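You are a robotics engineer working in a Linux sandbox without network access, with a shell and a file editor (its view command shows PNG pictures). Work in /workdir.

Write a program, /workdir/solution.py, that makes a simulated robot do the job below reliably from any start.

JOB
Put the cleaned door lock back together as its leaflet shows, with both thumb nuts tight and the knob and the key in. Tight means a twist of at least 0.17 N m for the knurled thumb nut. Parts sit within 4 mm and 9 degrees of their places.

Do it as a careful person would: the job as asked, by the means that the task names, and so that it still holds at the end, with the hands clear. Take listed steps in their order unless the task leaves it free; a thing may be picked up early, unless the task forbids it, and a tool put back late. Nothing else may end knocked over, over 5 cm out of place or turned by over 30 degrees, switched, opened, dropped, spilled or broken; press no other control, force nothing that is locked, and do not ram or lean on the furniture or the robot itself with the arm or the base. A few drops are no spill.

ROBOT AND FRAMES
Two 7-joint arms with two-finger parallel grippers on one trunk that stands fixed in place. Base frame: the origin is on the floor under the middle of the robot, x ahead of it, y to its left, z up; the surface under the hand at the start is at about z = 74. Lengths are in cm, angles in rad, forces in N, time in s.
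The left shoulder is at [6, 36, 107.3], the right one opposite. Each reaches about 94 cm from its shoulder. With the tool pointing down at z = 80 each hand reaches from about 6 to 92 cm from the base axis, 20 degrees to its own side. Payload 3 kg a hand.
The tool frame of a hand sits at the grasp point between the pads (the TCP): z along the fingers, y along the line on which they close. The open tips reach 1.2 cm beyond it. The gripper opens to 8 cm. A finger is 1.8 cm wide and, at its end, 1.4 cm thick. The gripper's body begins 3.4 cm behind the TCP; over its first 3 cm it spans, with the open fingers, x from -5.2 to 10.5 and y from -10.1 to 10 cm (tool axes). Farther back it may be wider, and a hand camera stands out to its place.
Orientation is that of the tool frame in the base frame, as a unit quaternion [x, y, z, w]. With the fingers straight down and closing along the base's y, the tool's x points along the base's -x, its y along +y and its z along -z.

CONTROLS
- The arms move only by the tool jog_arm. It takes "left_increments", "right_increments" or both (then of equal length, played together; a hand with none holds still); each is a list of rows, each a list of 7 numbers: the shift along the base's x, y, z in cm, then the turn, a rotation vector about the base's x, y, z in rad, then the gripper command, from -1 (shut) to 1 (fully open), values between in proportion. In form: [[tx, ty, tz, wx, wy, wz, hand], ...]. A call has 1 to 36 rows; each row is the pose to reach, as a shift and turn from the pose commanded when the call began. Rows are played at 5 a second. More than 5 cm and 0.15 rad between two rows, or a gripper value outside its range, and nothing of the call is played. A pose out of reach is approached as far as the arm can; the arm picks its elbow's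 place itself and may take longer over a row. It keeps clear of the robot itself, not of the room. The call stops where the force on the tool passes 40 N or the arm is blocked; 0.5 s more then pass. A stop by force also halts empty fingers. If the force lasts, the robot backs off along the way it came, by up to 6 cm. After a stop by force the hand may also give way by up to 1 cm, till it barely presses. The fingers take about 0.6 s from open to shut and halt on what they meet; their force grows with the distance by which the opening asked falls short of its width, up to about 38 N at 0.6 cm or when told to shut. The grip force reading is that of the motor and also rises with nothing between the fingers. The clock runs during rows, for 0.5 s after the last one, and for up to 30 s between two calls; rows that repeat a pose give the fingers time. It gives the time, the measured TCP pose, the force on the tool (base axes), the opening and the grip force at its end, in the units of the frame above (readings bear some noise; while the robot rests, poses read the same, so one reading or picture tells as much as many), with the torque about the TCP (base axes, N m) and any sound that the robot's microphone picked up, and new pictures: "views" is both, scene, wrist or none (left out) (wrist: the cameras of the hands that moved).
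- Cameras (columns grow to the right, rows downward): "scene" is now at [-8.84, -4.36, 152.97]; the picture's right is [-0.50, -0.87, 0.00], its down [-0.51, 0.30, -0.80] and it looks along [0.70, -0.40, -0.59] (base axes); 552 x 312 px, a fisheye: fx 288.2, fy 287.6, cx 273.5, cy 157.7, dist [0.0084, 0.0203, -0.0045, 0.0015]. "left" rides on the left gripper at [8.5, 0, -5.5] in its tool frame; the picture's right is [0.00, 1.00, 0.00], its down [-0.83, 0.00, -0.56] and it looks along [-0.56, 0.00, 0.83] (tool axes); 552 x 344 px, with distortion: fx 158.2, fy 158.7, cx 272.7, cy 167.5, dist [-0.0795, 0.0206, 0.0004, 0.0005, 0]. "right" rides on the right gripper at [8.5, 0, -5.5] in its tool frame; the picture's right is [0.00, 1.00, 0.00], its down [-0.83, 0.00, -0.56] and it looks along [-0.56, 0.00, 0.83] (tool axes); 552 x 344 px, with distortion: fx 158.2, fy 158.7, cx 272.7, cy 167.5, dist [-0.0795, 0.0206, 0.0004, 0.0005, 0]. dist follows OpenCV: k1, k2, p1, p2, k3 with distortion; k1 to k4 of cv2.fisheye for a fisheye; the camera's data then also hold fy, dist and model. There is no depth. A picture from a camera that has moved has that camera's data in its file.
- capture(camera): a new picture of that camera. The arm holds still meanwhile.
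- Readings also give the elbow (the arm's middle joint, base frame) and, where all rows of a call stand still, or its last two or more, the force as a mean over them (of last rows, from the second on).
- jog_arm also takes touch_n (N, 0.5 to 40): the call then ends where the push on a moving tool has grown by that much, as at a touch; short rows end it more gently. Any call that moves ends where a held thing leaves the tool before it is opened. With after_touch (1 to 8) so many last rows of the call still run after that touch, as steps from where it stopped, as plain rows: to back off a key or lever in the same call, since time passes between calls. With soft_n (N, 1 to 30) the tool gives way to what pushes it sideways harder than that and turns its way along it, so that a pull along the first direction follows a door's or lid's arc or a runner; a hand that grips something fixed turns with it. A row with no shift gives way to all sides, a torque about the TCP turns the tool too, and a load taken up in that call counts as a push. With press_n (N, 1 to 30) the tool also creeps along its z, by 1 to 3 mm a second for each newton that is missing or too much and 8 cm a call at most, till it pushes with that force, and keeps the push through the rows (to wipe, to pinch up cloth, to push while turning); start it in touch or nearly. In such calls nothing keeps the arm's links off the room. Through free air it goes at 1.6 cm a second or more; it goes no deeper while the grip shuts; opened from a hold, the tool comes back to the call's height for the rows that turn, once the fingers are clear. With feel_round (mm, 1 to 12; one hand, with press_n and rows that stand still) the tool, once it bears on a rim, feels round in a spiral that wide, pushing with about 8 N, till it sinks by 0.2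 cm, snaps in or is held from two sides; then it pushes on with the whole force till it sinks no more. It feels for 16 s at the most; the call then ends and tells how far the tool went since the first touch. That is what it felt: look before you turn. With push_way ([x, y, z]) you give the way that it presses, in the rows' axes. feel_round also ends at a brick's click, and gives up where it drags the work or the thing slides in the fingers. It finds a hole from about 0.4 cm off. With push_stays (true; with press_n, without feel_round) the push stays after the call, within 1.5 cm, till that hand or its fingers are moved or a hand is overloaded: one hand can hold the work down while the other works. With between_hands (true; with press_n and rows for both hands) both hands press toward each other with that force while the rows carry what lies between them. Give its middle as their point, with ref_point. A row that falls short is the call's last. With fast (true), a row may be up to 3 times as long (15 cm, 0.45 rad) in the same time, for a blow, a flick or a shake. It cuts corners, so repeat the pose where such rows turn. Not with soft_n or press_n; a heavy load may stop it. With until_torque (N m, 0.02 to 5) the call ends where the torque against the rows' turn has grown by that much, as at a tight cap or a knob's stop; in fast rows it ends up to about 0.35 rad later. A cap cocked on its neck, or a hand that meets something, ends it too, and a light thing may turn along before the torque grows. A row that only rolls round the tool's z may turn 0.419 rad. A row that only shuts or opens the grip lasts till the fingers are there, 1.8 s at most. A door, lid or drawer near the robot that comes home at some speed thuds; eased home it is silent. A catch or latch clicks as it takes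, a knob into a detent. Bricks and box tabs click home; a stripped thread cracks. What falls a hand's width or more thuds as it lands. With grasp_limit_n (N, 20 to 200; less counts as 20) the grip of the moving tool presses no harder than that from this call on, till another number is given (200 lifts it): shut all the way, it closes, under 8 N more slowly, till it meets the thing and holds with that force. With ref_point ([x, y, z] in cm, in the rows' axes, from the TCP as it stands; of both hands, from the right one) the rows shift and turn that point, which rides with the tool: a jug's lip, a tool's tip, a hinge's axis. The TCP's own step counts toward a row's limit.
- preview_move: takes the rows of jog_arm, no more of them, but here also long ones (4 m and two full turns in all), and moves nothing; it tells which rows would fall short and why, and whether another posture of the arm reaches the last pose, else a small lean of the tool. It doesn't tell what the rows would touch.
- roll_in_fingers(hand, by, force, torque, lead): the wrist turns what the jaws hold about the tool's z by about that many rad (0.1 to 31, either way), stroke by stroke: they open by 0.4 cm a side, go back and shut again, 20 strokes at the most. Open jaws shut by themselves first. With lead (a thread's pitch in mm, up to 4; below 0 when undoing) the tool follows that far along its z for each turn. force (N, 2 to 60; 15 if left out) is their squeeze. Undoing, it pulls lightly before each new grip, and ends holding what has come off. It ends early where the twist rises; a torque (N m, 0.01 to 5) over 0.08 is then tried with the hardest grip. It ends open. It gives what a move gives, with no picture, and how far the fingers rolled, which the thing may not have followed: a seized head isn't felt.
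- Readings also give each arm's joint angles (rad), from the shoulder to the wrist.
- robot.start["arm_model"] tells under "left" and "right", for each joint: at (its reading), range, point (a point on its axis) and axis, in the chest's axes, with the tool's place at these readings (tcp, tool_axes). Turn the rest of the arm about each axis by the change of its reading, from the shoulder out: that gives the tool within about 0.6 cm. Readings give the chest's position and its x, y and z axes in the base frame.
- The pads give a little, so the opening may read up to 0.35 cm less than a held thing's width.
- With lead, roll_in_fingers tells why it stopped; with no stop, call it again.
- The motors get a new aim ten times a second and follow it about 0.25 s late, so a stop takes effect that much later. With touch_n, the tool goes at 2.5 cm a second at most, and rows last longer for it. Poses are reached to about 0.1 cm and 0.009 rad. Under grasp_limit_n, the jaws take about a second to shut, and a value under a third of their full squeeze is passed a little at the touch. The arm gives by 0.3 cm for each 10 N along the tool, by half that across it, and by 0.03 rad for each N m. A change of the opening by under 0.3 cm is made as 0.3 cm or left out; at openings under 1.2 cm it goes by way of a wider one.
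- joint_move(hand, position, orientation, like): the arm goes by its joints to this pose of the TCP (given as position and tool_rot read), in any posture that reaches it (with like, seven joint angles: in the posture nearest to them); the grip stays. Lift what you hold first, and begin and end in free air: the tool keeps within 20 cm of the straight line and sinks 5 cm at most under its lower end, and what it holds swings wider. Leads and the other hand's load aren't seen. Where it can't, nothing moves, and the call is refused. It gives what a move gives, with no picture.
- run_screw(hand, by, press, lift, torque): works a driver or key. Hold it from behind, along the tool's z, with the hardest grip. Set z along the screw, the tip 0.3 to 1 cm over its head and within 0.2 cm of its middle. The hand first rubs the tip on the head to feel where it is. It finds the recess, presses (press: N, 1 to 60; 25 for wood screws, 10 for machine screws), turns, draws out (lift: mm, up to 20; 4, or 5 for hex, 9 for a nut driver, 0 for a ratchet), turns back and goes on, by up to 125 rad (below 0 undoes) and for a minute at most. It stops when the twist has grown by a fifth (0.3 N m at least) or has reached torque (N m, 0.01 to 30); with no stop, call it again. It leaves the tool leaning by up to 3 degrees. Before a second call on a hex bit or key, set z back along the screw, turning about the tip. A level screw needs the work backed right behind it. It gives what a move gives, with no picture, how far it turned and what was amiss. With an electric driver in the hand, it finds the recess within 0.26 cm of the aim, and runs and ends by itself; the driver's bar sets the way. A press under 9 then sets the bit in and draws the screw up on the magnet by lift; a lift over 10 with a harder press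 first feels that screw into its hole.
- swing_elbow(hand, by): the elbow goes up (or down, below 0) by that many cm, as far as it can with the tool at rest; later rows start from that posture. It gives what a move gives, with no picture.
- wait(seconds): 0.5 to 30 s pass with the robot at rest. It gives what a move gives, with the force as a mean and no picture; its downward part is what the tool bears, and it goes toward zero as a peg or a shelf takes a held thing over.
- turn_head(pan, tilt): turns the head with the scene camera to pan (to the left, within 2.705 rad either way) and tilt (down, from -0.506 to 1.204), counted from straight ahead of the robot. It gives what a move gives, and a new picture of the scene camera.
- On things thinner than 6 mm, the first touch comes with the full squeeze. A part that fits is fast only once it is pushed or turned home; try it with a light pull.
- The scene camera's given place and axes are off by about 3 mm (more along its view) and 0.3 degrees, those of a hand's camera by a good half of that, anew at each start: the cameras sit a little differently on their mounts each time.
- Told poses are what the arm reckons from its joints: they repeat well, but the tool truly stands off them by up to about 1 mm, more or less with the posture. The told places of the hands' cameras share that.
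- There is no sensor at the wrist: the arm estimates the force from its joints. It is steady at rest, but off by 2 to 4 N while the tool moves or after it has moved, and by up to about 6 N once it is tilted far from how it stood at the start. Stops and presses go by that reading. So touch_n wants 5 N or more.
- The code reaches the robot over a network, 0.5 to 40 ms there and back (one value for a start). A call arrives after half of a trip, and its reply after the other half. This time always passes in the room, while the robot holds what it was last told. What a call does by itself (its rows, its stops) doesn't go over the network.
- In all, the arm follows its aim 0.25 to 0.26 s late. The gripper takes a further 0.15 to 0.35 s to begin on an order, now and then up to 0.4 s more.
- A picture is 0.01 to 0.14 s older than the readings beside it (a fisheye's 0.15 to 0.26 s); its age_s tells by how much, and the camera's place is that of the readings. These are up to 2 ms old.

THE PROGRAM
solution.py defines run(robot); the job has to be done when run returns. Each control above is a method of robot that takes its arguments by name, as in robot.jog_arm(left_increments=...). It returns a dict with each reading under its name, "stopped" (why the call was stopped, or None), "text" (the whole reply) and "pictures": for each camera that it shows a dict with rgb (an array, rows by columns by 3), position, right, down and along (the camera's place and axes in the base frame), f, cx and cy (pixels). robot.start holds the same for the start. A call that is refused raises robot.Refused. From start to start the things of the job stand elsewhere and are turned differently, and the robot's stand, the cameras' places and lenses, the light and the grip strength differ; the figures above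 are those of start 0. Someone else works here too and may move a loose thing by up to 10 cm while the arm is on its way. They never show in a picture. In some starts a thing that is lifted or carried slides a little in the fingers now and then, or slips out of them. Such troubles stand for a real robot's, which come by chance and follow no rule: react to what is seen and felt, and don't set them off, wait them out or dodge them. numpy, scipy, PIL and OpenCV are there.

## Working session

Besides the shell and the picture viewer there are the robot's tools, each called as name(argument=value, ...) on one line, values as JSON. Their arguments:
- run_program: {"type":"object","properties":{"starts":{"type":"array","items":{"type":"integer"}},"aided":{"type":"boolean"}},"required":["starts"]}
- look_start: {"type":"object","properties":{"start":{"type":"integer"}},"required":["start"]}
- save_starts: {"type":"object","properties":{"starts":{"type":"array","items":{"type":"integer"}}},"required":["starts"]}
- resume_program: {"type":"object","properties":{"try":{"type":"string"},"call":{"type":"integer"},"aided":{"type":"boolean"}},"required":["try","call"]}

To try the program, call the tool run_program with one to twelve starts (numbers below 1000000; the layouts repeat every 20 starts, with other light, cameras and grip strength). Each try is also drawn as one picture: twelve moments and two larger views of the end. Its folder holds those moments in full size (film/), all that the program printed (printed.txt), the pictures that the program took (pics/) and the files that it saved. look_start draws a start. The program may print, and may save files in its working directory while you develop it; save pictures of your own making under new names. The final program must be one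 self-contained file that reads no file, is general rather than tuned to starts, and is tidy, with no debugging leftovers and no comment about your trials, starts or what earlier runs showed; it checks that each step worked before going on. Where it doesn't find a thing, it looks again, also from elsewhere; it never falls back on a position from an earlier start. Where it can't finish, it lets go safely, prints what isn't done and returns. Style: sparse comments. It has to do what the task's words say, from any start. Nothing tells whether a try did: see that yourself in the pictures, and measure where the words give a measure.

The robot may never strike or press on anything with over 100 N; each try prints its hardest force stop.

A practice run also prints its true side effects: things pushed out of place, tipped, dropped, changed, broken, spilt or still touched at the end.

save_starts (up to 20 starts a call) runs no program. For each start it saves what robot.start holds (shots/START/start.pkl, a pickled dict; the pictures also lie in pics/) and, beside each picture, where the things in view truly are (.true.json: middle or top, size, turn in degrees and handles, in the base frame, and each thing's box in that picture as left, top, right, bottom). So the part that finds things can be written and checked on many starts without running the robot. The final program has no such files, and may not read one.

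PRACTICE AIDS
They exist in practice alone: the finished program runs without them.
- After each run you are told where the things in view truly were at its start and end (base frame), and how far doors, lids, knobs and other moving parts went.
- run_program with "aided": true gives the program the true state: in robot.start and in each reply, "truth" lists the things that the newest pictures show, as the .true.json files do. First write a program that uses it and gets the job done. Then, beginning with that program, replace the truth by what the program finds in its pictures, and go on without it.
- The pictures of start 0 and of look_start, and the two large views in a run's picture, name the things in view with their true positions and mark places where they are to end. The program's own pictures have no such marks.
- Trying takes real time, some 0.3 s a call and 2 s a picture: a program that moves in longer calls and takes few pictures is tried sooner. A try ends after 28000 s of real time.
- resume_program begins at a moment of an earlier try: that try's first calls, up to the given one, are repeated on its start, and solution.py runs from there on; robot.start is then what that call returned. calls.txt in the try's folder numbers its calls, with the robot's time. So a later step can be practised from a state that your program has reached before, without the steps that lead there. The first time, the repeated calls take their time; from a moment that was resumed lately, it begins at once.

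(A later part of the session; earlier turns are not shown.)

View /workdir/tmp/a.png

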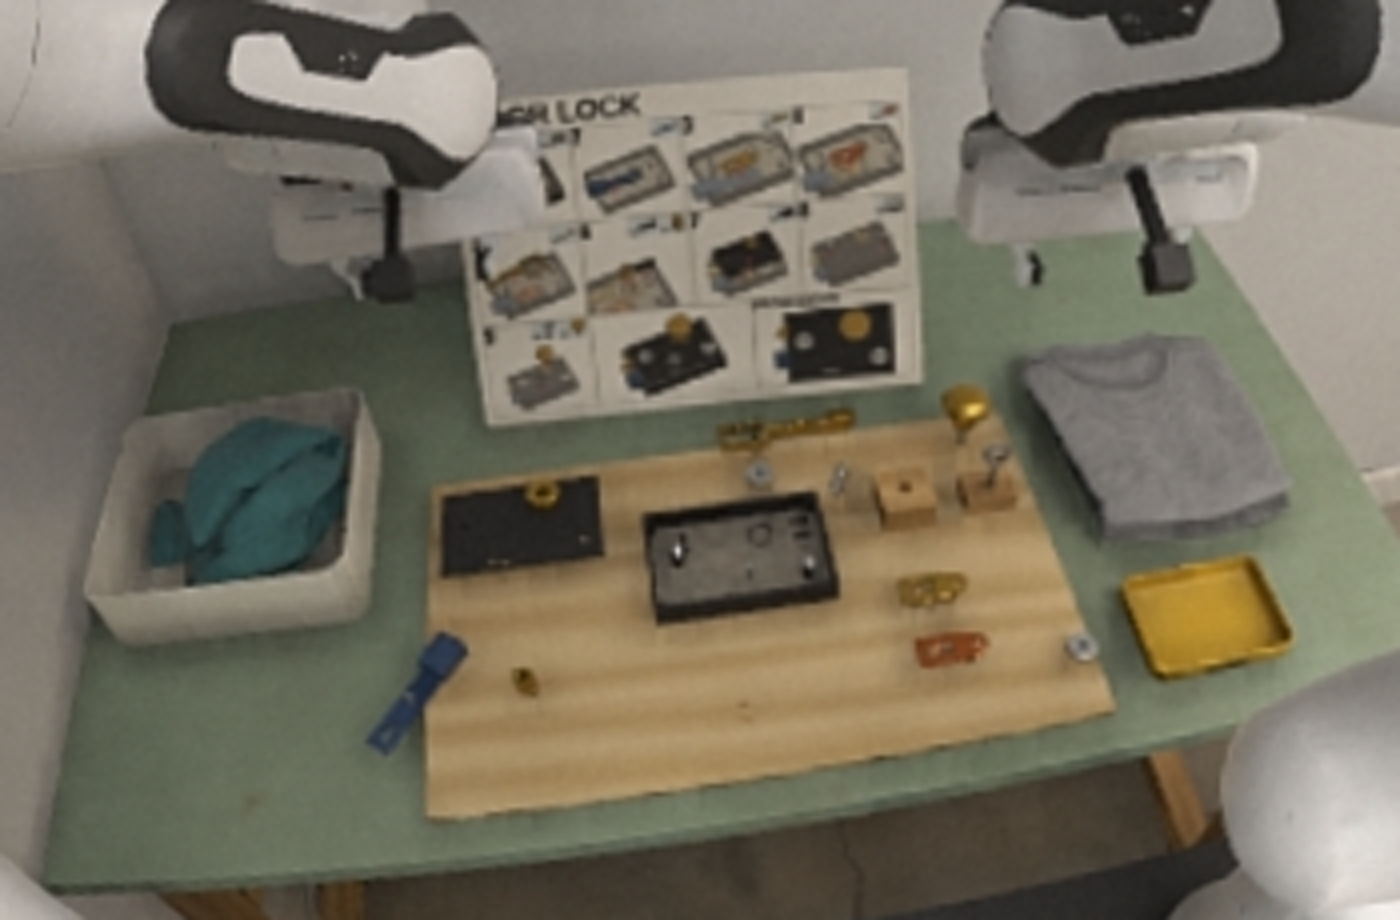

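```bash
cd /workdir; cat > dev/tab.py <<'E'
import json,glob,pickle
from collections import defaultdict
R=defaultdict(list)
for s in range(20):
    T={}
    for c in ['scene','left','right']:
        for t in json.load(open(f'shots/{s}/pics/000_{c}.true.json'))['things']:
            T[(t['name'],tuple(t.get('centre',t.get('top',[0]))))]=t
    st=pickle.load(open(f'shots/{s}/start.pkl','rb'))
    print('== start',s,st['left_position'],st['right_position'],st['head pan, tilt'],st['chest position'],st['chest axes'][0])
    for k,t in sorted(T.items()):
        R[t['name']].append((s,{a:b for a,b in t.items() if a not in('name','box')}))
for n,l in R.items():
    print(n, l[0][1].get('size'))
    for s,t in l: print('   ',s,*[v for k,v in t.items() if k!='size'])
E
python3 dev/tab.py
```

```text
== start 0 [40.79, 4.6, 104.62] [43.62, -34.27, 98.86] [-0.524, 0.635] [-0.02, 0.0, 107.3] [1.0, 0.0, 0.0]
== start 1 [60.28, 14.7, 99.69] [47.01, -31.86, 104.25] [-0.195, 0.815] [-0.02, 0.0, 107.32] [1.0, -0.0002, 0.0]
== start 2 [48.24, 4.64, 103.6] [45.44, -47.36, 100.75] [-0.384, 0.782] [0.01, -0.02, 107.29] [1.0, 0.0, 0.0]
== start 3 [48.05, 6.52, 98.92] [54.16, -37.75, 104.3] [-0.009, 0.738] [0.0, -0.0, 107.3] [1.0, 0.0, 0.0]
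== start 4 [62.48, 20.8, 106.3] [52.47, -27.74, 102.62] [-0.237, 0.949] [0.01, 0.01, 107.29] [1.0, -0.0002, 0.0]
== start 5 [62.48, 10.48, 107.79] [52.57, -33.98, 107.46] [0.065, 0.99] [-0.01, -0.0, 107.32] [1.0, 0.0, 0.0]
== start 6 [52.38, 14.75, 105.33] [54.02, -28.17, 100.6] [0.04, 0.792] [-0.02, 0.02, 107.29] [1.0, -0.0002, 0.0]
== start 7 [60.69, 24.3, 98.8] [54.35, -28.58, 102.38] [0.192, 0.953] [0.0, -0.03, 107.3] [1.0, -0.0002, 0.0]
== start 8 [61.75, 13.46, 106.8] [50.88, -34.36, 101.59] [-0.119, 0.937] [0.0, -0.01, 107.31] [1.0, 0.0, 0.0]
== start 9 [47.87, 7.98, 103.9] [38.57, -34.07, 107.84] [-0.038, 0.965] [0.01, -0.02, 107.31] [1.0, 0.0, 0.0]
== start 10 [68.43, 12.59, 108.73] [58.45, -37.44, 103.53] [0.405, 1.168] [-0.01, 0.02, 107.3] [1.0, -0.0002, 0.0]
== start 11 [60.71, 16.86, 107.12] [45.66, -25.17, 101.23] [-0.068, 0.941] [0.01, -0.0, 107.31] [1.0, 0.0, 0.0]
== start 12 [63.31, 4.03, 99.16] [57.98, -37.1, 108.82] [-0.063, 1.016] [0.01, -0.02, 107.29] [1.0, -0.0002, 0.0]
== start 13 [68.13, 13.67, 102.31] [61.56, -31.67, 109.29] [-0.25, 1.002] [-0.01, 0.01, 107.28] [1.0, -0.0002, 0.0]
== start 14 [54.7, 14.94, 109.28] [54.88, -42.91, 103.82] [0.054, 0.904] [0.02, -0.03, 107.3] [1.0, -0.0002, 0.0]
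== start 15 [53.05, 10.07, 104.8] [54.65, -37.54, 104.14] [-0.234, 0.805] [-0.01, -0.01, 107.32] [1.0, -0.0002, 0.0]
== start 16 [56.43, 15.68, 107.89] [47.95, -26.88, 100.89] [-0.065, 0.885] [0.01, -0.0, 107.31] [1.0, -0.0002, 0.0]
== start 17 [64.61, 14.9, 101.83] [53.06, -33.83, 108.38] [-0.024, 1.012] [0.01, -0.01, 107.3] [1.0, 0.0, 0.0]
== start 18 [55.99, 12.12, 99.71] [52.14, -44.51, 100.77] [0.456, 1.201] [-0.0, 0.0, 107.31] [1.0, -0.0002, 0.0]
== start 19 [67.29, 11.46, 103.58] [57.97, -34.92, 106.42] [-0.241, 0.942] [-0.01, -0.01, 107.29] [1.0, -0.0002, 0.0]
black lock case [15.0, 10.0, 3.0]
    0 [48.0, -6.5, 76.4] -90.0 0 [74.9, 77.9]
    2 [48.0, -6.5, 76.4] -90.0 0 [74.9, 77.9]
    3 [43.0, -6.5, 76.4] -90.0 0 [74.9, 77.9]
    4 [48.0, -6.5, 76.4] -90.0 0 [74.9, 77.9]
    5 [48.0, -6.5, 76.4] -90.0 0 [74.9, 77.9]
    6 [48.0, -6.5, 76.4] -90.0 0 [74.9, 77.9]
    7 [48.0, -6.5, 76.4] -90.0 0 [74.9, 77.9]
    9 [48.0, -6.5, 76.4] -90.0 0 [74.9, 77.9]
    11 [48.0, -6.5, 76.4] -90.0 0 [74.9, 77.9]
    12 [48.0, -6.5, 76.4] -90.0 0 [74.9, 77.9]
    15 [48.0, -6.5, 76.4] -90.0 0 [74.9, 77.9]
    16 [48.0, -6.5, 76.4] -90.0 0 [74.9, 77.9]
    18 [48.0, -6.5, 76.4] -90.0 0 [74.9, 77.9]
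    19 [48.0, -6.5, 76.4] -90.0 0 [74.9, 77.9]
black lock cover [14.1, 9.1, 1.4]
    0 [54.5, 11.5, 76.6] -90.0 0 [75.9, 77.3]
    1 [54.5, 11.5, 76.6] -90.0 0 [75.9, 77.3]
    2 [54.5, 11.5, 76.6] -90.0 0 [75.9, 77.3]
    3 [49.5, 11.5, 76.6] -90.0 0 [75.9, 77.3]
    4 [54.5, 11.5, 76.6] -90.0 0 [75.9, 77.3]
    5 [54.5, 11.5, 76.6] -90.0 0 [75.9, 77.3]
    6 [54.5, 11.5, 76.6] -90.0 0 [75.9, 77.3]
    7 [54.5, 11.5, 76.6] -90.0 0 [75.9, 77.3]
    8 [54.5, 11.5, 76.6] -90.0 0 [75.9, 77.3]
    9 [54.5, 11.5, 76.6] -90.0 0 [75.9, 77.3]
    10 [49.5, 11.5, 76.6] -90.0 0 [75.9, 77.3]
    11 [54.5, 11.5, 76.6] -90.0 0 [75.9, 77.3]
    12 [54.5, 11.5, 76.6] -90.0 0 [75.9, 77.3]
    13 [54.5, 11.5, 76.6] -90.0 0 [75.9, 77.3]
    14 [54.5, 11.5, 76.6] -90.0 0 [75.9, 77.3]
    15 [54.5, 11.5, 76.6] -90.0 0 [75.9, 77.3]
    16 [54.5, 11.5, 76.6] -90.0 0 [75.9, 77.3]
    17 [54.5, 11.5, 76.6] -90.0 0 [75.9, 77.3]
    18 [54.5, 11.5, 76.6] -90.0 0 [75.9, 77.3]
    19 [54.5, 11.5, 76.6] -90.0 0 [75.9, 77.3]
blued dead bolt [11.0, 2.6, 1.6]
    0 [31.6, 11.7, 75.7] -140.0 0 [74.9, 76.5]
    1 [39.3, 20.6, 75.7] 143.0 0 [74.9, 76.5]
    2 [42.6, 14.8, 75.7] 177.0 0 [74.9, 76.5]
    3 [26.2, 5.2, 75.7] 135.0 0 [74.9, 76.5]
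    4 [32.7, -14.7, 75.7] 167.0 0 [74.9, 76.5]
    5 [32.7, 4.0, 75.7] 131.0 0 [74.9, 76.5]
    6 [38.4, 11.2, 75.7] -88.0 0 [74.9, 76.5]
    7 [32.8, 21.8, 75.2] 173.0 23 [73.9, 76.5]
    8 [33.0, 18.3, 75.7] 53.0 0 [74.9, 76.5]
    9 [30.1, 6.4, 75.7] -121.0 0 [74.9, 76.5]
    10 [26.0, 5.0, 75.7] -60.0 0 [74.9, 76.5]
    11 [32.4, 9.4, 75.7] -84.0 0 [74.9, 76.5]
    12 [31.5, 9.3, 75.7] 169.0 0 [74.9, 76.5]
    13 [34.5, 9.2, 75.7] -90.0 0 [74.9, 76.5]
    14 [33.2, 14.6, 75.7] -117.0 0 [74.9, 76.5]
    15 [30.2, -13.2, 75.7] 93.0 0 [74.9, 76.5]
    16 [31.8, -2.5, 75.7] 11.0 0 [74.9, 76.5]
    17 [34.2, -1.0, 75.7] 12.0 0 [74.9, 76.5]
    18 [34.2, 21.0, 75.4] -168.0 16 [74.0, 76.9]
    19 [57.5, -10.1, 75.7] 90.0 0 [74.9, 76.5]
brass door knob [4.4, 4.4, 6.4]
    0 [57.6, -25.6, 78.1] -141.0 0 [74.9, 81.3]
    1 [57.9, -28.3, 78.1] -20.0 0 [74.9, 81.3]
    2 [56.8, -2.7, 78.1] 180.0 0 [74.9, 81.3]
    3 [55.3, -10.2, 78.1] 53.0 0 [74.9, 81.3]
    4 [58.9, -30.0, 78.1] 65.0 0 [74.9, 81.3]
    5 [58.7, -15.2, 78.1] -177.0 0 [74.9, 81.3]
    6 [30.2, -29.8, 78.1] 4.0 0 [74.9, 81.3]
    7 [38.6, -5.9, 78.1] -169.0 0 [74.9, 81.3]
    8 [64.6, -8.9, 75.5] -88.0 72 [71.5, 79.4]
    9 [57.3, -24.6, 78.1] 51.0 0 [74.9, 81.3]
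    10 [31.4, -5.7, 78.1] -118.0 0 [74.9, 81.3]
    11 [27.8, -12.1, 77.2] -85.0 0 [74.0, 80.5]
    12 [51.2, -21.3, 78.4] -90.0 0 [75.2, 81.6]
    13 [60.4, -18.0, 78.1] -169.0 0 [74.9, 81.3]
    14 [38.5, -2.2, 78.1] -146.0 0 [74.9, 81.3]
    15 [58.7, -6.5, 78.1] 99.0 0 [74.9, 81.3]
    16 [58.7, -24.6, 78.1] 82.0 0 [74.9, 81.3]
    17 [57.0, -24.7, 78.1] 116.0 0 [74.9, 81.3]
    18 [58.7, -19.5, 78.1] -1.0 0 [74.9, 81.3]
    19 [55.9, -24.7, 78.1] 63.0 0 [74.9, 81.3]
brass follower [1.7, 2.8, 1.6]
    0 [31.1, -26.5, 75.7] 13.0 0 [74.9, 76.5]
    1 [39.0, 11.7, 75.7] 123.0 0 [74.9, 76.5]
    2 [30.1, -17.9, 75.7] 36.0 0 [74.9, 76.5]
    3 [42.9, -30.1, 75.7] -10.0 0 [74.9, 76.5]
    4 [56.3, -12.8, 75.7] 0.0 0 [74.9, 76.5]
    5 [35.1, -34.7, 74.8] -161.0 90 [73.7, 76.0]
    6 [62.8, -13.8, 75.0] 107.0 16 [73.8, 76.2]
    7 [60.1, -20.5, 75.7] 12.0 0 [74.9, 76.5]
    8 [34.3, -31.8, 75.7] 70.0 0 [74.9, 76.5]
    9 [35.5, 17.6, 75.7] 163.0 0 [74.9, 76.5]
    10 [33.6, 1.9, 75.7] 1.0 0 [74.9, 76.5]
    11 [54.8, -19.5, 75.7] 4.0 0 [74.9, 76.5]
    12 [56.6, -1.0, 75.7] -71.0 0 [74.9, 76.5]
    13 [39.3, -11.2, 75.7] 45.0 0 [74.9, 76.5]
    14 [42.6, -31.1, 75.7] 15.0 0 [74.9, 76.5]
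    15 [28.6, 2.1, 75.7] 68.0 0 [74.9, 76.5]
    16 [27.7, 6.1, 75.2] -97.0 39 [73.7, 76.8]
    17 [28.8, -9.2, 75.7] -167.0 0 [74.9, 76.5]
    18 [59.5, -24.9, 75.7] -179.0 0 [74.9, 76.5]
    19 [35.6, 7.5, 75.7] -123.0 0 [74.9, 76.5]
brass latch bolt [12.8, 4.0, 1.6]
    0 [43.1, 19.2, 75.7] 78.0 0 [74.9, 76.5]
    1 [62.2, -13.1, 75.5] 90.0 21 [74.0, 77.0]
    2 [34.8, -3.1, 75.7] -23.0 0 [74.9, 76.5]
    3 [38.4, 11.5, 75.7] 65.0 0 [74.9, 76.5]
    4 [40.9, 11.2, 75.7] -105.0 0 [74.9, 76.5]
    5 [39.6, 18.1, 75.7] 92.0 0 [74.9, 76.5]
    6 [43.5, 10.9, 75.7] -90.0 0 [74.9, 76.5]
    7 [32.7, 6.5, 75.7] -160.0 0 [74.9, 76.5]
    8 [43.1, 14.2, 75.7] -110.0 0 [74.9, 76.5]
    9 [43.5, 10.9, 75.7] -90.0 0 [74.9, 76.5]
    10 [38.5, 10.9, 75.7] -90.0 0 [74.9, 76.5]
    11 [42.7, 8.9, 75.7] 124.0 0 [74.9, 76.5]
    12 [34.2, -8.0, 75.7] -170.0 0 [74.9, 76.5]
    13 [42.6, 10.6, 75.7] 73.0 0 [74.9, 76.5]
    14 [43.5, 10.9, 75.7] -90.0 0 [74.9, 76.5]
    15 [30.0, 14.3, 75.7] 82.0 0 [74.9, 76.5]
    16 [39.9, 12.5, 75.7] 95.0 0 [74.9, 76.5]
    17 [36.3, 12.4, 75.7] -149.0 0 [74.9, 76.5]
    18 [32.4, 12.9, 75.7] 8.0 0 [74.9, 76.5]
    19 [43.5, 10.9, 75.7] -90.0 0 [74.9, 76.5]
brass lever [5.8, 2.6, 0.4]
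    0 [42.0, -21.5, 76.1] -90.0 0 [75.9, 76.3]
    1 [42.0, -21.5, 76.1] -90.0 0 [75.9, 76.3]
    2 [42.0, -21.5, 76.1] -90.0 0 [75.9, 76.3]
    3 [37.0, -21.5, 76.1] -90.0 0 [75.9, 76.3]
    4 [42.0, -21.5, 76.1] -90.0 0 [75.9, 76.3]
    5 [42.0, -21.5, 76.1] -90.0 0 [75.9, 76.3]
    6 [42.0, -21.5, 76.1] -90.0 0 [75.9, 76.3]
    7 [42.0, -21.5, 76.1] -90.0 0 [75.9, 76.3]
    8 [42.0, -21.5, 76.1] -90.0 0 [75.9, 76.3]
    9 [42.0, -21.5, 76.1] -90.0 0 [75.9, 76.3]
    10 [37.0, -21.5, 76.1] -90.0 0 [75.9, 76.3]
    11 [42.0, -21.5, 76.1] -90.0 0 [75.9, 76.3]
    12 [42.0, -21.5, 76.1] -90.0 0 [75.9, 76.3]
    13 [42.0, -21.5, 76.1] -90.0 0 [75.9, 76.3]
    14 [42.0, -21.5, 76.1] -90.0 0 [75.9, 76.3]
    15 [42.0, -21.5, 76.1] -90.0 0 [75.9, 76.3]
    16 [42.0, -21.5, 76.1] -90.0 0 [75.9, 76.3]
    17 [42.0, -21.5, 76.1] -90.0 0 [75.9, 76.3]
    18 [42.0, -21.5, 76.1] -90.0 0 [75.9, 76.3]
    19 [42.0, -21.5, 76.1] -90.0 0 [75.9, 76.3]
coil spring [3.0, 1.2, 1.2]
    0 [35.5, -16.0, 75.5] -153.0 0 [74.9, 76.1]
    1 [55.3, -16.5, 75.5] -27.0 0 [74.9, 76.1]
    2 [31.3, -29.5, 75.5] -176.0 0 [74.9, 76.1]
    3 [54.7, -23.1, 75.5] 170.0 0 [74.9, 76.1]
    4 [30.2, 4.2, 75.5] -76.0 0 [74.9, 76.1]
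    5 [40.2, -3.8, 75.5] -175.0 0 [74.9, 76.1]
    6 [27.2, 14.1, 75.0] 30.0 31 [73.8, 76.3]
    7 [41.4, 14.5, 75.5] 47.0 0 [74.9, 76.1]
    8 [38.1, -2.9, 75.5] 138.0 0 [74.9, 76.1]
    9 [31.4, -30.5, 75.5] -37.0 0 [74.9, 76.1]
    10 [53.4, -19.8, 75.5] -176.0 0 [74.9, 76.1]
    11 [56.0, -11.6, 75.5] 72.0 0 [74.9, 76.1]
    12 [36.4, 3.4, 75.5] 103.0 0 [74.9, 76.1]
    13 [51.7, 20.9, 74.6] 6.0 0 [74.0, 75.2]
    14 [56.3, -17.1, 75.5] 92.0 0 [74.9, 76.1]
    15 [38.9, -11.1, 75.5] 64.0 0 [74.9, 76.1]
    16 [62.3, -5.7, 74.6] -90.0 0 [74.0, 75.2]
    17 [59.3, -14.1, 75.5] 71.0 0 [74.9, 76.1]
    19 [47.5, -31.9, 75.5] 13.0 0 [74.9, 76.1]
copper lever [5.8, 2.6, 0.4]
    0 [36.0, -21.5, 76.1] -90.0 0 [75.9, 76.3]
    1 [36.0, -21.5, 76.1] -90.0 0 [75.9, 76.3]
    2 [36.0, -21.5, 76.1] -90.0 0 [75.9, 76.3]
    3 [31.0, -21.5, 76.1] -90.0 0 [75.9, 76.3]
    4 [36.0, -21.5, 76.1] -90.0 0 [75.9, 76.3]
    5 [36.0, -21.5, 76.1] -90.0 0 [75.9, 76.3]
    6 [36.0, -21.5, 76.1] -90.0 0 [75.9, 76.3]
    7 [36.0, -21.5, 76.1] -90.0 0 [75.9, 76.3]
    8 [36.0, -21.5, 76.1] -90.0 0 [75.9, 76.3]
    9 [36.0, -21.5, 76.1] -90.0 0 [75.9, 76.3]
    10 [31.0, -21.5, 76.1] -90.0 0 [75.9, 76.3]
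    11 [36.0, -21.5, 76.1] -90.0 0 [75.9, 76.3]
    12 [36.0, -21.5, 76.1] -90.0 0 [75.9, 76.3]
    13 [36.0, -21.5, 76.1] -90.0 0 [75.9, 76.3]
    14 [36.0, -21.5, 76.1] -90.0 0 [75.9, 76.3]
    15 [36.0, -21.5, 76.1] -90.0 0 [75.9, 76.3]
    16 [36.0, -21.5, 76.1] -90.0 0 [75.9, 76.3]
    17 [36.0, -21.5, 76.1] -90.0 0 [75.9, 76.3]
    18 [36.0, -21.5, 76.1] -90.0 0 [75.9, 76.3]
    19 [36.0, -21.5, 76.1] -90.0 0 [75.9, 76.3]
folded grey t-shirt [21.5, 24.4, 2.1]
    0 [55.4, -47.1, 75.0] -91.0 0 [73.8, 76.2]
    0 [55.6, -46.3, 77.1] -89.0 0 [76.1, 78.1]
    1 [55.4, -47.1, 75.0] -91.0 0 [73.8, 76.2]
    1 [55.6, -46.3, 77.1] -89.0 0 [76.1, 78.1]
    2 [55.4, -47.1, 75.0] -91.0 0 [73.8, 76.2]
    2 [55.6, -46.3, 77.1] -89.0 0 [76.1, 78.1]
    3 [50.4, -47.1, 75.0] -91.0 0 [73.8, 76.2]
    3 [50.6, -46.3, 77.1] -89.0 0 [76.1, 78.1]
    4 [55.4, -47.1, 75.0] -91.0 0 [73.8, 76.2]
    4 [55.6, -46.3, 77.1] -89.0 0 [76.1, 78.1]
    5 [55.4, -47.1, 75.0] -91.0 0 [73.8, 76.2]
    5 [55.6, -46.3, 77.1] -89.0 0 [76.1, 78.1]
    6 [55.4, -47.1, 75.0] -91.0 0 [73.8, 76.2]
    6 [55.6, -46.3, 77.1] -89.0 0 [76.1, 78.1]
    7 [55.4, -47.1, 75.0] -91.0 0 [73.8, 76.2]
    7 [55.6, -46.3, 77.1] -89.0 0 [76.1, 78.1]
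    8 [55.4, -47.1, 75.0] -91.0 0 [73.8, 76.2]
    8 [55.6, -46.3, 77.1] -89.0 0 [76.1, 78.1]
    9 [55.4, -47.1, 75.0] -91.0 0 [73.8, 76.2]
    9 [55.6, -46.3, 77.1] -89.0 0 [76.1, 78.1]
    10 [50.4, -47.1, 75.0] -91.0 0 [73.8, 76.2]
    10 [50.6, -46.3, 77.1] -89.0 0 [76.1, 78.1]
    11 [55.6, -46.3, 77.1] -89.0 0 [76.1, 78.1]
    12 [55.4, -47.1, 75.0] -91.0 0 [73.8, 76.2]
    12 [55.6, -46.3, 77.1] -89.0 0 [76.1, 78.1]
    13 [55.4, -47.1, 75.0] -91.0 0 [73.8, 76.2]
    13 [55.6, -46.3, 77.1] -89.0 0 [76.1, 78.1]
    14 [55.4, -47.1, 75.0] -91.0 0 [73.8, 76.2]
    14 [55.6, -46.3, 77.1] -89.0 0 [76.1, 78.1]
    15 [55.4, -47.1, 75.0] -91.0 0 [73.8, 76.2]
    15 [55.6, -46.3, 77.1] -89.0 0 [76.1, 78.1]
    16 [55.4, -47.1, 75.0] -91.0 0 [73.8, 76.2]
    16 [55.6, -46.3, 77.1] -89.0 0 [76.1, 78.1]
    17 [55.4, -47.1, 75.0] -91.0 0 [73.8, 76.2]
    17 [55.6, -46.3, 77.1] -89.0 0 [76.1, 78.1]
    18 [55.4, -47.1, 75.0] -91.0 0 [73.8, 76.2]
    18 [55.6, -46.3, 77.1] -89.0 0 [76.1, 78.1]
    19 [55.4, -47.1, 75.0] -91.0 0 [73.8, 76.2]
    19 [55.6, -46.3, 77.1] -89.0 0 [76.1, 78.1]
knurled thumb nut [2.4, 2.4, 1.3]
    0 [36.3, -31.7, 75.5] -105.0 0 [74.9, 76.2]
    0 [39.7, -7.3, 75.5] -69.0 0 [74.9, 76.2]
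    1 [34.1, -31.7, 75.5] -11.0 0 [74.9, 76.2]
    1 [56.7, -9.6, 75.5] -171.0 0 [74.9, 76.2]
    2 [44.7, 4.2, 75.5] -83.0 0 [74.9, 76.2]
    2 [58.9, -28.0, 75.5] -150.0 0 [74.9, 76.2]
    3 [25.4, -3.4, 75.5] 28.0 0 [74.9, 76.2]
    3 [37.4, -28.2, 75.5] -116.0 0 [74.9, 76.2]
    4 [29.0, -8.6, 75.5] -62.0 0 [74.9, 76.2]
    4 [33.6, -34.0, 74.9] -14.0 18 [73.8, 75.9]
    5 [55.6, -31.7, 75.5] -148.0 0 [74.9, 76.2]
    5 [58.0, -27.3, 75.5] 103.0 0 [74.9, 76.2]
    6 [29.6, -24.3, 75.5] 172.0 0 [74.9, 76.2]
    6 [57.8, -12.8, 75.5] -169.0 0 [74.9, 76.2]
    7 [32.3, -4.4, 75.5] -42.0 0 [74.9, 76.2]
    7 [47.8, -25.6, 75.5] -174.0 0 [74.9, 76.2]
    8 [29.3, -9.8, 75.5] -131.0 0 [74.9, 76.2]
    8 [58.0, -4.6, 75.5] 71.0 0 [74.9, 76.2]
    9 [38.2, -13.6, 75.5] -66.0 0 [74.9, 76.2]
    9 [39.4, -8.9, 75.5] -12.0 0 [74.9, 76.2]
    10 [23.6, -5.1, 75.5] -33.0 0 [74.9, 76.2]
    10 [51.0, -15.6, 75.5] -72.0 0 [74.9, 76.2]
    11 [30.5, -6.3, 75.5] 123.0 0 [74.9, 76.2]
    11 [62.2, -19.4, 75.1] 101.0 50 [73.5, 76.6]
    12 [30.4, -31.2, 75.5] 161.0 0 [74.9, 76.2]
    12 [56.4, -24.9, 75.5] -87.0 0 [74.9, 76.2]
    13 [29.7, -22.6, 75.5] -171.0 0 [74.9, 76.2]
    13 [33.9, -0.3, 75.5] -58.0 0 [74.9, 76.2]
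    14 [27.8, -17.2, 75.0] -23.0 50 [73.5, 76.6]
    14 [39.5, -14.7, 75.5] 37.0 0 [74.9, 76.2]
    15 [31.6, -21.7, 75.5] 61.0 0 [74.9, 76.2]
    15 [62.7, -14.4, 74.6] -164.0 0 [74.0, 75.3]
    16 [27.5, -11.0, 74.9] -48.0 17 [73.7, 76.0]
    16 [29.4, -26.5, 75.5] 72.0 0 [74.9, 76.2]
    17 [27.3, 4.4, 75.2] 88.0 90 [73.7, 76.6]
    17 [35.4, -14.3, 75.5] -18.0 0 [74.9, 76.2]
    18 [30.0, -16.9, 75.5] 82.0 0 [74.9, 76.2]
    18 [37.8, -31.3, 75.5] 70.0 0 [74.9, 76.2]
    19 [29.2, -30.6, 75.5] -45.0 0 [74.9, 76.2]
    19 [62.3, -17.8, 75.0] 127.0 43 [73.4, 76.7]
old door key [2.5, 0.6, 6.8]
    0 [51.3, -29.1, 78.3] -90.0 0 [74.9, 81.7]
    1 [51.2, -29.1, 78.3] -90.0 0 [74.9, 81.7]
    2 [51.3, -29.1, 78.3] -90.0 0 [74.9, 81.7]
    3 [46.3, -29.1, 78.3] -90.0 0 [74.9, 81.7]
    4 [51.2, -29.1, 78.3] -90.0 0 [74.9, 81.7]
    5 [51.3, -29.1, 78.3] -90.0 0 [74.9, 81.7]
    6 [51.2, -29.1, 78.3] -90.0 0 [74.9, 81.7]
    7 [51.2, -29.1, 78.3] -90.0 0 [74.9, 81.7]
    8 [51.2, -29.1, 78.3] -90.0 0 [74.9, 81.7]
    9 [51.3, -29.1, 78.3] -90.0 0 [74.9, 81.7]
    10 [46.2, -29.1, 78.3] -90.0 0 [74.9, 81.7]
    11 [51.2, -29.1, 78.3] -90.0 0 [74.9, 81.7]
    12 [51.2, -29.1, 78.3] -90.0 0 [74.9, 81.7]
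    13 [51.2, -29.1, 78.3] -90.0 0 [74.9, 81.7]
    14 [51.2, -29.1, 78.3] -90.0 0 [74.9, 81.7]
    15 [51.2, -29.1, 78.3] -90.0 0 [74.9, 81.7]
    16 [51.2, -29.1, 78.3] -90.0 0 [74.9, 81.7]
    17 [51.3, -29.1, 78.3] -90.0 0 [74.9, 81.7]
    18 [51.2, -29.1, 78.3] -90.0 0 [74.9, 81.7]
    19 [51.2, -29.1, 78.3] -90.0 0 [74.9, 81.7]
pale plywood board [53.0, 33.0, 3.9]
    0 [45.0, -6.5, 75.9] -90.0 0 [74.0, 77.9]
    2 [45.0, -6.5, 75.9] -90.0 0 [74.0, 77.9]
    3 [40.0, -6.5, 75.9] -90.0 0 [74.0, 77.9]
    6 [45.0, -6.5, 75.9] -90.0 0 [74.0, 77.9]
    9 [45.0, -6.5, 75.9] -90.0 0 [74.0, 77.9]
    11 [45.0, -6.5, 75.9] -90.0 0 [74.0, 77.9]
    12 [45.0, -6.5, 75.9] -90.0 0 [74.0, 77.9]
    15 [45.0, -6.5, 75.9] -90.0 0 [74.0, 77.9]
    16 [45.0, -6.5, 75.9] -90.0 0 [74.0, 77.9]
scrap tray [13.0, 9.6, 2.2]
    0 [34.9, -43.3, 75.1] -90.0 0 [74.0, 76.2]
    2 [34.9, -43.3, 75.1] -90.0 0 [74.0, 76.2]
    5 [34.9, -43.3, 75.1] -90.0 0 [74.0, 76.2]
    8 [34.9, -43.3, 75.1] -90.0 0 [74.0, 76.2]
    9 [34.9, -43.3, 75.1] -90.0 0 [74.0, 76.2]
    10 [29.9, -43.3, 75.1] -90.0 0 [74.0, 76.2]
    11 [34.9, -43.3, 75.1] -90.0 0 [74.0, 76.2]
    14 [34.9, -43.3, 75.1] -90.0 0 [74.0, 76.2]
    15 [34.9, -43.3, 75.1] -90.0 0 [74.0, 76.2]
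    16 [34.9, -43.3, 75.1] -90.0 0 [74.0, 76.2]
    18 [34.9, -43.3, 75.1] -90.0 0 [74.0, 76.2]
door lock leaflet [42.0, 19.3, 26.5]
    1 [77.3, -6.6, 87.3] -92.0 0 [74.0, 100.5]
    3 [74.1, -1.2, 87.3] -97.0 0 [74.0, 100.5]
    5 [73.9, -6.3, 87.3] -91.0 0 [74.0, 100.5]
    6 [79.5, -11.4, 87.3] -95.0 0 [74.0, 100.5]
    8 [78.5, -0.1, 87.3] -87.0 0 [74.0, 100.5]
    10 [74.1, -1.8, 87.3] -85.0 0 [74.0, 100.5]
    12 [75.9, -3.0, 87.3] -86.0 0 [74.0, 100.5]
    13 [79.3, 0.3, 87.3] -92.0 0 [74.0, 100.5]
    14 [77.7, 2.2, 87.3] -91.0 0 [74.0, 100.5]
    17 [78.5, -9.2, 87.3] -85.0 0 [74.0, 100.5]
    18 [77.9, -1.5, 87.3] -83.0 0 [74.0, 100.5]
    19 [80.0, -3.0, 87.3] -91.0 0 [74.0, 100.5]
teal t-shirt None
    1 [59.3, 36.3, 77.9] [[68.9, 36.6, 79.0], [61.3, 47.9, 74.8], [48.4, 39.4, 74.6], [61.9, 27.2, 78.9]] 84.1 [[62.0, 32.1, 74.5], [58.3, 36.1, 74.5], [62.1, 47.7, 74.5], [62.9, 39.3, 74.5]] 0.16 [61.4, 39.5, 80.2]
    4 [59.3, 36.3, 77.9] [[68.9, 36.6, 79.0], [61.3, 47.9, 74.8], [48.4, 39.4, 74.6], [61.9, 27.2, 78.9]] 84.1 [[62.0, 32.1, 74.5], [58.3, 36.1, 74.5], [62.1, 47.7, 74.5], [62.9, 39.3, 74.5]] 0.16 [61.4, 39.5, 80.2]
    7 [59.3, 36.3, 77.9] [[68.9, 36.6, 79.0], [61.3, 47.9, 74.8], [48.4, 39.4, 74.6], [61.9, 27.2, 78.9]] 84.1 [[62.0, 32.1, 74.5], [58.3, 36.1, 74.5], [62.1, 47.7, 74.5], [62.9, 39.3, 74.5]] 0.16 [61.4, 39.5, 80.2]
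    8 [59.3, 36.3, 77.9] [[68.9, 36.6, 79.0], [61.3, 47.9, 74.8], [48.4, 39.4, 74.6], [61.9, 27.2, 78.9]] 84.1 [[62.0, 32.1, 74.5], [58.3, 36.1, 74.5], [62.1, 47.8, 74.5], [62.9, 39.3, 74.5]] 0.16 [61.4, 39.5, 80.2]
    10 [54.3, 36.3, 77.9] [[63.9, 36.6, 79.0], [56.3, 47.9, 74.8], [43.4, 39.4, 74.6], [56.9, 27.2, 78.9]] 84.1 [[57.0, 32.1, 74.5], [53.3, 36.1, 74.5], [57.1, 47.7, 74.5], [57.9, 39.3, 74.5]] 0.16 [56.4, 39.5, 80.2]
    11 [59.3, 36.3, 77.9] [[68.9, 36.6, 79.0], [61.3, 47.9, 74.8], [48.4, 39.4, 74.6], [61.9, 27.2, 78.9]] 84.1 [[62.0, 32.1, 74.5], [58.3, 36.1, 74.5], [62.1, 47.8, 74.5], [62.9, 39.3, 74.5]] 0.16 [61.4, 39.5, 80.2]
    13 [59.3, 36.3, 77.9] [[68.9, 36.6, 79.0], [61.3, 47.9, 74.8], [48.4, 39.4, 74.6], [61.9, 27.2, 78.9]] 84.1 [[62.0, 32.1, 74.5], [58.3, 36.1, 74.5], [62.1, 47.7, 74.5], [62.9, 39.3, 74.5]] 0.16 [61.4, 39.5, 80.2]
    14 [59.3, 36.3, 77.9] [[68.9, 36.6, 79.0], [61.3, 47.9, 74.8], [48.4, 39.4, 74.6], [61.9, 27.2, 78.9]] 84.1 [[62.0, 32.1, 74.5], [58.3, 36.1, 74.5], [62.1, 47.7, 74.5], [62.9, 39.3, 74.5]] 0.16 [61.4, 39.5, 80.2]
    17 [59.3, 36.3, 77.9] [[68.9, 36.6, 79.0], [61.3, 47.9, 74.8], [48.4, 39.4, 74.6], [61.9, 27.2, 78.9]] 84.1 [[62.0, 32.1, 74.5], [58.3, 36.1, 74.5], [62.1, 47.8, 74.5], [62.9, 39.3, 74.5]] 0.16 [61.4, 39.5, 80.2]
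    18 [59.3, 36.3, 77.9] [[68.9, 36.6, 79.0], [61.3, 47.9, 74.8], [48.4, 39.4, 74.6], [61.9, 27.2, 78.9]] 84.1 [[62.0, 32.1, 74.5], [58.3, 36.1, 74.5], [62.1, 47.7, 74.5], [62.9, 39.3, 74.5]] 0.16 [61.4, 39.5, 80.2]
    19 [59.3, 36.3, 77.9] [[68.9, 36.6, 79.0], [61.3, 47.9, 74.8], [48.4, 39.4, 74.6], [61.9, 27.2, 78.9]] 84.1 [[62.0, 32.1, 74.5], [58.3, 36.1, 74.5], [62.1, 47.7, 74.5], [62.9, 39.3, 74.5]] 0.16 [61.4, 39.5, 80.2]
white wash basket [24.6, 21.6, 7.4]
    1 [58.5, 37.5, 77.7] -90.0 0 [74.0, 81.4]
    4 [58.5, 37.5, 77.7] -90.0 0 [74.0, 81.4]
    7 [58.5, 37.5, 77.7] -90.0 0 [74.0, 81.4]
    13 [58.5, 37.5, 77.7] -90.0 0 [74.0, 81.4]
    17 [58.5, 37.5, 77.7] -90.0 0 [74.0, 81.4]
```

```bash
cd /workdir; cat > dev/base.py <<'E'
import numpy as np, cv2, pickle, time
from scipy.spatial.transform import Rotation as Rot

DOWN = np.array([[-1.,0,0],[0,1,0],[0,0,-1]])
def rz(a): return Rot.from_rotvec([0,0,a]).as_matrix()
def ry(a): return Rot.from_rotvec([0,a,0]).as_matrix()
def rx(a): return Rot.from_rotvec([a,0,0]).as_matrix()
CAM = np.array([8.5,0,-5.5])
rad=np.radians
class Arm:
    def __init__(s, robot, side):
        s.r=robot; s.side=side; s.read(robot.start); s.sync(); s.w=min(8,robot.start[side+'_width']); s.n=0
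    def read(s,o):
        s.o=o
        s.mp=np.array(o[s.side+'_position']); s.mR=Rot.from_quat(o[s.side+'_tool_rot']).as_matrix()
        s.f=np.array(o[s.side+'_contact_force']); s.width=o[s.side+'_width']
    def sync(s): s.p=s.mp.copy(); s.R=s.mR.copy()
    def rows(s,p,R,w,step=4.5,turn=0.14,hold=0):
        d=np.array(p)-s.p; v=Rot.from_matrix(R@s.R.T).as_rotvec()
        n=int(max(1,np.ceil(np.linalg.norm(d)/step),np.ceil(np.linalg.norm(v)/turn)))
        rows=[[*(d*i/n),*(v*i/n),w/4-1] for i in range(1,n+1)]
        return [[float(x) for x in r] for r in rows+[rows[-1]]*hold]
    def go(s,p=None,R=None,w=None,step=4.5,turn=0.14,hold=0,quiet=False,**kw):
        p=s.p if p is None else np.array(p,float); R=s.R if R is None else R
        if w is not None: s.w=w
        while True:
            rows=s.rows(p,R,s.w,step,turn,hold)
            last=len(rows)<=36; rows=rows[:36]
            o=s.r.jog_arm(**{s.side+'_increments':rows},**kw); s.read(o)
            if o['stopped'] or 'press_n' in kw or 'soft_n' in kw: s.sync()
            else:
                s.p=s.p+np.array(rows[-1][:3]); s.R=Rot.from_rotvec(rows[-1][3:6]).as_matrix()@s.R
            if last or o['stopped']: break
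        if not quiet: print('go',np.round(p,2),'->',s.mp,'err',np.round(s.mp-p,2),np.round(Rot.from_matrix(s.mR@R.T).as_rotvec(),3),'w',s.width,'f',s.f,o['stopped'])
        return o
    def snap(s,name=None):
        o=s.r.capture(camera=s.side); pic=o['pictures'][s.side]
        if name: pickle.dump(dict(pic=pic,truth=o.get('truth'),p=s.mp,R=s.mR,w=s.width),open(name+'.pkl','wb'))
        return pic
E
cat > dev/p_leaf.py <<'E'
def run(robot):
    L=Arm(robot,'left'); Rr=Arm(robot,'right')
    Rr.go([45,-45,104],DOWN)
    yaw=rad(-2)
    up=rz(yaw)@np.array([np.sin(rad(27)),0,np.cos(rad(27))]); left=rz(yaw)@np.array([0,1.,0]); nrm=np.cross(up,left)
    base=np.array([67.65,-6.3,74])
    R=rz(yaw)@ry(-rad(35))@DOWN
    o=L.go(base+up*16+nrm*26-R@CAM,R); print(o['text']); print(o.keys())
    L.snap('all')
    o=robot.capture(camera='left'); print(o['text']); print(o.keys())
    for i,v in enumerate([20.5,12.5,6.5]):
        for j,u in enumerate([15,5,-5,-15][::1 if i%2==0 else -1]):
            L.go(base+up*v+left*u+nrm*13-R@CAM,R,hold=1)
            L.snap(f'leaf_{i}_{u}')
E
cat dev/base.py dev/p_leaf.py > solution.py
```

```text
(no output)
```

run_program(starts=[1], aided=true)

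```text
start 1: the program ran to its end; ended at 21 s after 28 calls; force stops 0; side effects: none; picture: runs/003_start1/film.png
truly, at the start (base frame, cm): brass latch bolt middle [62.2, -13.1, 75.5], turned 90.0 degrees; brass follower middle [39.0, 11.7, 75.7], turned 123.0 degrees; coil spring middle [55.3, -16.5, 75.5], turned -27.0 degrees; blued dead bolt middle [39.3, 20.6, 75.7], turned 143.0 degrees; brass lever middle [42.0, -21.5, 76.1], turned -90.0 degrees; copper lever middle [36.0, -21.5, 76.1], turned -90.0 degrees; black lock cover middle [54.5, 11.5, 76.6], turned -90.0 degrees; brass door knob middle [57.9, -28.3, 78.1], turned -20.0 degrees; old door key middle [51.2, -29.1, 78.3], turned -90.0 degrees; knurled thumb nut middle [34.1, -31.7, 75.5], turned -11.0 degrees; knurled thumb nut middle [56.7, -9.6, 75.5], turned -171.0 degrees; teal t-shirt middle [59.3, 36.3, 77.9], its own corners (two of the hem, then the upper outer ends) [[62.0, 32.1, 74.5], [58.3, 36.1, 74.5], [62.1, 47.7, 74.5], [62.9, 39.3, 74.5]], the middle of its top edge [61.4, 39.5, 80.2], 16% lying open; door lock leaflet middle [77.3, -6.6, 87.3], turned -92.0 degrees; folded grey t-shirt middle [55.6, -46.3, 77.1], turned -89.0 degrees; white wash basket middle [58.5, 37.5, 77.7], turned -90.0 degrees; folded grey t-shirt middle [55.4, -47.1, 75.0], turned -91.0 degrees
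truly, at the end (base frame, cm): brass latch bolt middle [62.2, -13.1, 75.5], turned 90.0 degrees; brass follower middle [39.0, 11.7, 75.7], turned 123.0 degrees; coil spring middle [55.3, -16.5, 75.5], turned -27.0 degrees; blued dead bolt middle [39.3, 20.6, 75.7], turned 143.0 degrees; brass lever middle [42.0, -21.5, 76.1], turned -90.0 degrees; copper lever middle [36.0, -21.5, 76.1], turned -90.0 degrees; black lock cover middle [54.5, 11.5, 76.6], turned -90.0 degrees; brass door knob middle [57.9, -28.3, 78.1], turned -20.0 degrees; old door key middle [51.2, -29.1, 78.3], turned -90.0 degrees; knurled thumb nut middle [34.1, -31.7, 75.5], turned -11.0 degrees; knurled thumb nut middle [56.7, -9.6, 75.5], turned -171.0 degrees; door lock leaflet middle [77.3, -6.6, 87.3], turned -92.0 degrees; black lock case middle [48.0, -6.5, 76.4], turned -90.0 degrees; pale plywood board middle [45.0, -6.5, 75.9], turned -90.0 degrees; folded grey t-shirt middle [55.6, -46.3, 77.1], turned -89.0 degrees; folded grey t-shirt middle [55.4, -47.1, 75.0], turned -91.0 degrees
 [45.0, -44.98, 103.98]
right_tool_rot: [0.0, 1.0, 0.0, 0.0]
right_contact_force: [-0.4, -0.9, 0.9]
right_ft_torque: [-0.09, 0.0, 0.13]
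right_width: 8.0
right_grasp_force: 0.0
right_joint angles: [-0.115, -0.415, -0.108, 2.583, -0.052, 0.972, -0.185]
right_elbow: [0.71, -36.31, 139.5]
left joints allow a turn about the tool's z of: [5.061, -0.873]
chest position: [-0.02, 0.0, 107.32]
chest axes: [[1.0, 0.0, 0.0], [0.0, 1.0, 0.0], [0.0, 0.0, 1.0]]
head pan, tilt: [-0.195, 0.815]
dict_keys(['stopped', 'text', 'time_s', 'left_position', 'left_tool_rot', 'left_contact_force', 'left_ft_torque', 'left_width', 'left_grasp_force', 'left_joint angles', 'left_elbow', 'right_position', 'right_tool_rot', 'right_contact_force', 'right_ft_torque', 'right_width', 'right_grasp_force', 'right_joint angles', 'right_elbow', "left joints allow a turn about the tool's z of", 'chest position', 'chest axes', 'head pan, tilt', 'truth', 'pictures'])
taken
dict_keys(['stopped', 'text', 'taken', 'truth', 'pictures'])
go [76.01  8.42 98.54] -> [75.99  8.42 98.54] err [-0.02  0.    0.  ] [-0.003  0.003 -0.002] w 8.0 f [-0.8  1.1  0.3] None
go [75.66 -1.58 98.54] -> [75.64 -1.62 98.63] err [-0.02 -0.04  0.09] [-0.001 -0.003 -0.001] w 8.0 f [1.6 0.2 1.1] None
go [ 75.31 -11.57  98.54] -> [ 75.28 -11.55  98.56] err [-0.03  0.02  0.02] [ 0.001 -0.001 -0.001] w 8.0 f [0.  0.7 0.4] None
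go [ 74.96 -21.56  98.54] -> [ 74.95 -20.03  98.53] err [-0.01  1.53 -0.01] [-0.001 -0.    -0.001] w 8.0 f [0.1 0.  0.7] None
go [ 71.33 -21.44  91.41] -> [ 71.35 -19.88  91.44] err [0.02 1.56 0.03] [ 0.001 -0.003 -0.001] w 8.0 f [-1.5  1.7  0.3] None
go [ 71.68 -11.44  91.41] -> [71.64 -9.86 91.42] err [-0.04  1.58  0.01] [-0.001 -0.003 -0.001] w 8.0 f [-1.7  0.9  0.1] None
go [72.03 -1.45 91.41] -> [72.01  0.13 91.44] err [-0.02  1.58  0.03] [-0.001 -0.003 -0.001] w 8.0 f [-0.5  0.8  0.2] None
go [72.38  8.54 91.41] -> [72.37 10.11 91.4 ] err [-0.01  1.57 -0.01] [-0.001 -0.003 -0.001] w 8.0 f [-1.1  0.8  1.5] None
go [69.66  8.64 86.06] -> [69.65 10.17 86.14] err [-0.01  1.53  0.08] [-0.001 -0.003 -0.001] w 8.0 f [-1.   1.5  1. ] None
go [69.31 -1.35 86.06] -> [69.31  0.19 86.05] err [ 0.    1.54 -0.01] [ 0.001 -0.003 -0.001] w 8.0 f [-1.5 -0.4  1.2] None
go [ 68.96 -11.35  86.06] -> [68.92 -9.78 86.06] err [-0.04  1.57 -0.  ] [ 0.001 -0.003 -0.001] w 8.0 f [-1.3  0.   2.2] None
go [ 68.61 -21.34  86.06] -> [ 68.58 -19.78  86.06] err [-0.03  1.56 -0.  ] [ 0.001 -0.003 -0.001] w 8.0 f [-0.8  0.3  1.2] None
```

```bash
cd /workdir; ls runs/003_start1 runs/003_start1/*/; head -60 runs/003_start1/printed.txt; cat runs/003_start1/calls.txt | head -20
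```

```text
runs/003_start1:
all.pkl
calls.txt
film
film.png
leaf_0_-15.pkl
leaf_0_-5.pkl
leaf_0_15.pkl
leaf_0_5.pkl
leaf_1_-15.pkl
leaf_1_-5.pkl
leaf_1_15.pkl
leaf_1_5.pkl
leaf_2_-15.pkl
leaf_2_-5.pkl
leaf_2_15.pkl
leaf_2_5.pkl
pics
printed.txt
solution.py

runs/003_start1/film/:
00_0s.png
01_0s.png
02_6s.png
03_6s.png
04_6s.png
05_12s.png
06_12s.png
07_17s.png
08_17s.png
09_17s.png
10_21s.png
11_21s.png

runs/003_start1/pics/:
000_left.json
000_left.png
000_right.json
000_right.png
000_scene.json
000_scene.png
003_left.json
003_left.png
004_left.json
004_left.png
007_left.json
007_left.png
009_left.json
009_left.png
011_left.json
011_left.png
013_left.json
013_left.png
016_left.json
016_left.png
018_left.json
018_left.png
020_left.json
020_left.png
022_left.json
022_left.png
025_left.json
025_left.png
027_left.json
027_left.png
029_left.json
029_left.png
031_left.json
031_left.png
go [ 45. -45. 104.] -> [ 44.97 -45.02 103.98] err [-0.03 -0.02 -0.02] [0.002 0.    0.   ] w 8.0 f [-0.9  0.   0.8] None
go [ 61.87  -6.1  100.43] -> [ 61.91  -6.   100.43] err [0.04 0.1  0.  ] [-0.003  0.003 -0.002] w 8.0 f [0.2 1.4 0.7] None
time_s: 3.6
left_position: [61.91, -6.0, 100.43]
left_tool_rot: [0.017, 0.954, -0.007, 0.299]
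left_contact_force: [0.2, 1.4, 0.7]
left_ft_torque: [0.03, 0.17, -0.06]
left_width: 8.0
left_grasp_force: 0.0
left_joint angles: [0.686, 0.358, -0.023, 1.908, -0.77, 0.489, 1.25]
left_elbow: [20.59, 24.31, 133.99]
right_position: [45.0, -44.98, 103.98]
right_tool_rot: [0.0, 1.0, 0.0, 0.0]
right_contact_force: [-0.4, -0.9, 0.9]
right_ft_torque: [-0.09, 0.0, 0.13]
right_width: 8.0
right_grasp_force: 0.0
right_joint angles: [-0.115, -0.415, -0.108, 2.583, -0.052, 0.972, -0.185]
right_elbow: [0.71, -36.31, 139.5]
left joints allow a turn about the tool's z of: [5.061, -0.873]
chest position: [-0.02, 0.0, 107.32]
chest axes: [[1.0, 0.0, 0.0], [0.0, 1.0, 0.0], [0.0, 0.0, 1.0]]
head pan, tilt: [-0.195, 0.815]
dict_keys(['stopped', 'text', 'time_s', 'left_position', 'left_tool_rot', 'left_contact_force', 'left_ft_torque', 'left_width', 'left_grasp_force', 'left_joint angles', 'left_elbow', 'right_position', 'right_tool_rot', 'right_contact_force', 'right_ft_torque', 'right_width', 'right_grasp_force', 'right_joint angles', 'right_elbow', "left joints allow a turn about the tool's z of", 'chest position', 'chest axes', 'head pan, tilt', 'truth', 'pictures'])
taken
dict_keys(['stopped', 'text', 'taken', 'truth', 'pictures'])
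go [76.01  8.42 98.54] -> [75.99  8.42 98.54] err [-0.02  0.    0.  ] [-0.003  0.003 -0.002] w 8.0 f [-0.8  1.1  0.3] None
go [75.66 -1.58 98.54] -> [75.64 -1.62 98.63] err [-0.02 -0.04  0.09] [-0.001 -0.003 -0.001] w 8.0 f [1.6 0.2 1.1] None
go [ 75.31 -11.57  98.54] -> [ 75.28 -11.55  98.56] err [-0.03  0.02  0.02] [ 0.001 -0.001 -0.001] w 8.0 f [0.  0.7 0.4] None
go [ 74.96 -21.56  98.54] -> [ 74.95 -20.03  98.53] err [-0.01  1.53 -0.01] [-0.001 -0.    -0.001] w 8.0 f [0.1 0.  0.7] None
go [ 71.33 -21.44  91.41] -> [ 71.35 -19.88  91.44] err [0.02 1.56 0.03] [ 0.001 -0.003 -0.001] w 8.0 f [-1.5  1.7  0.3] None
go [ 71.68 -11.44  91.41] -> [71.64 -9.86 91.42] err [-0.04  1.58  0.01] [-0.001 -0.003 -0.001] w 8.0 f [-1.7  0.9  0.1] None
go [72.03 -1.45 91.41] -> [72.01  0.13 91.44] err [-0.02  1.58  0.03] [-0.001 -0.003 -0.001] w 8.0 f [-0.5  0.8  0.2] None
go [72.38  8.54 91.41] -> [72.37 10.11 91.4 ] err [-0.01  1.57 -0.01] [-0.001 -0.003 -0.001] w 8.0 f [-1.1  0.8  1.5] None
go [69.66  8.64 86.06] -> [69.65 10.17 86.14] err [-0.01  1.53  0.08] [-0.001 -0.003 -0.001] w 8.0 f [-1.   1.5  1. ] None
go [69.31 -1.35 86.06] -> [69.31  0.19 86.05] err [ 0.    1.54 -0.01] [ 0.001 -0.003 -0.001] w 8.0 f [-1.5 -0.4  1.2] None
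go [ 68.96 -11.35  86.06] -> [68.92 -9.78 86.06] err [-0.04  1.57 -0.  ] [ 0.001 -0.003 -0.001] w 8.0 f [-1.3  0.   2.2] None
go [ 68.61 -21.34  86.06] -> [ 68.58 -19.78  86.06] err [-0.03  1.56 -0.  ] [ 0.001 -0.003 -0.001] w 8.0 f [-0.8  0.3  1.2] None
1 1.3 s jog_arm
2 3.6 s jog_arm
3 3.6 s capture
4 3.6 s capture
5 6.1 s jog_arm
6 6.1 s capture
7 7.4 s jog_arm
8 7.4 s capture
9 8.9 s jog_arm
10 8.9 s capture
11 10.2 s jog_arm
12 10.2 s capture
13 11.7 s jog_arm
14 11.7 s capture
15 13.0 s jog_arm
16 13.1 s capture
17 14.4 s jog_arm
18 14.4 s capture
19 15.7 s jog_arm
20 15.7 s capture
```

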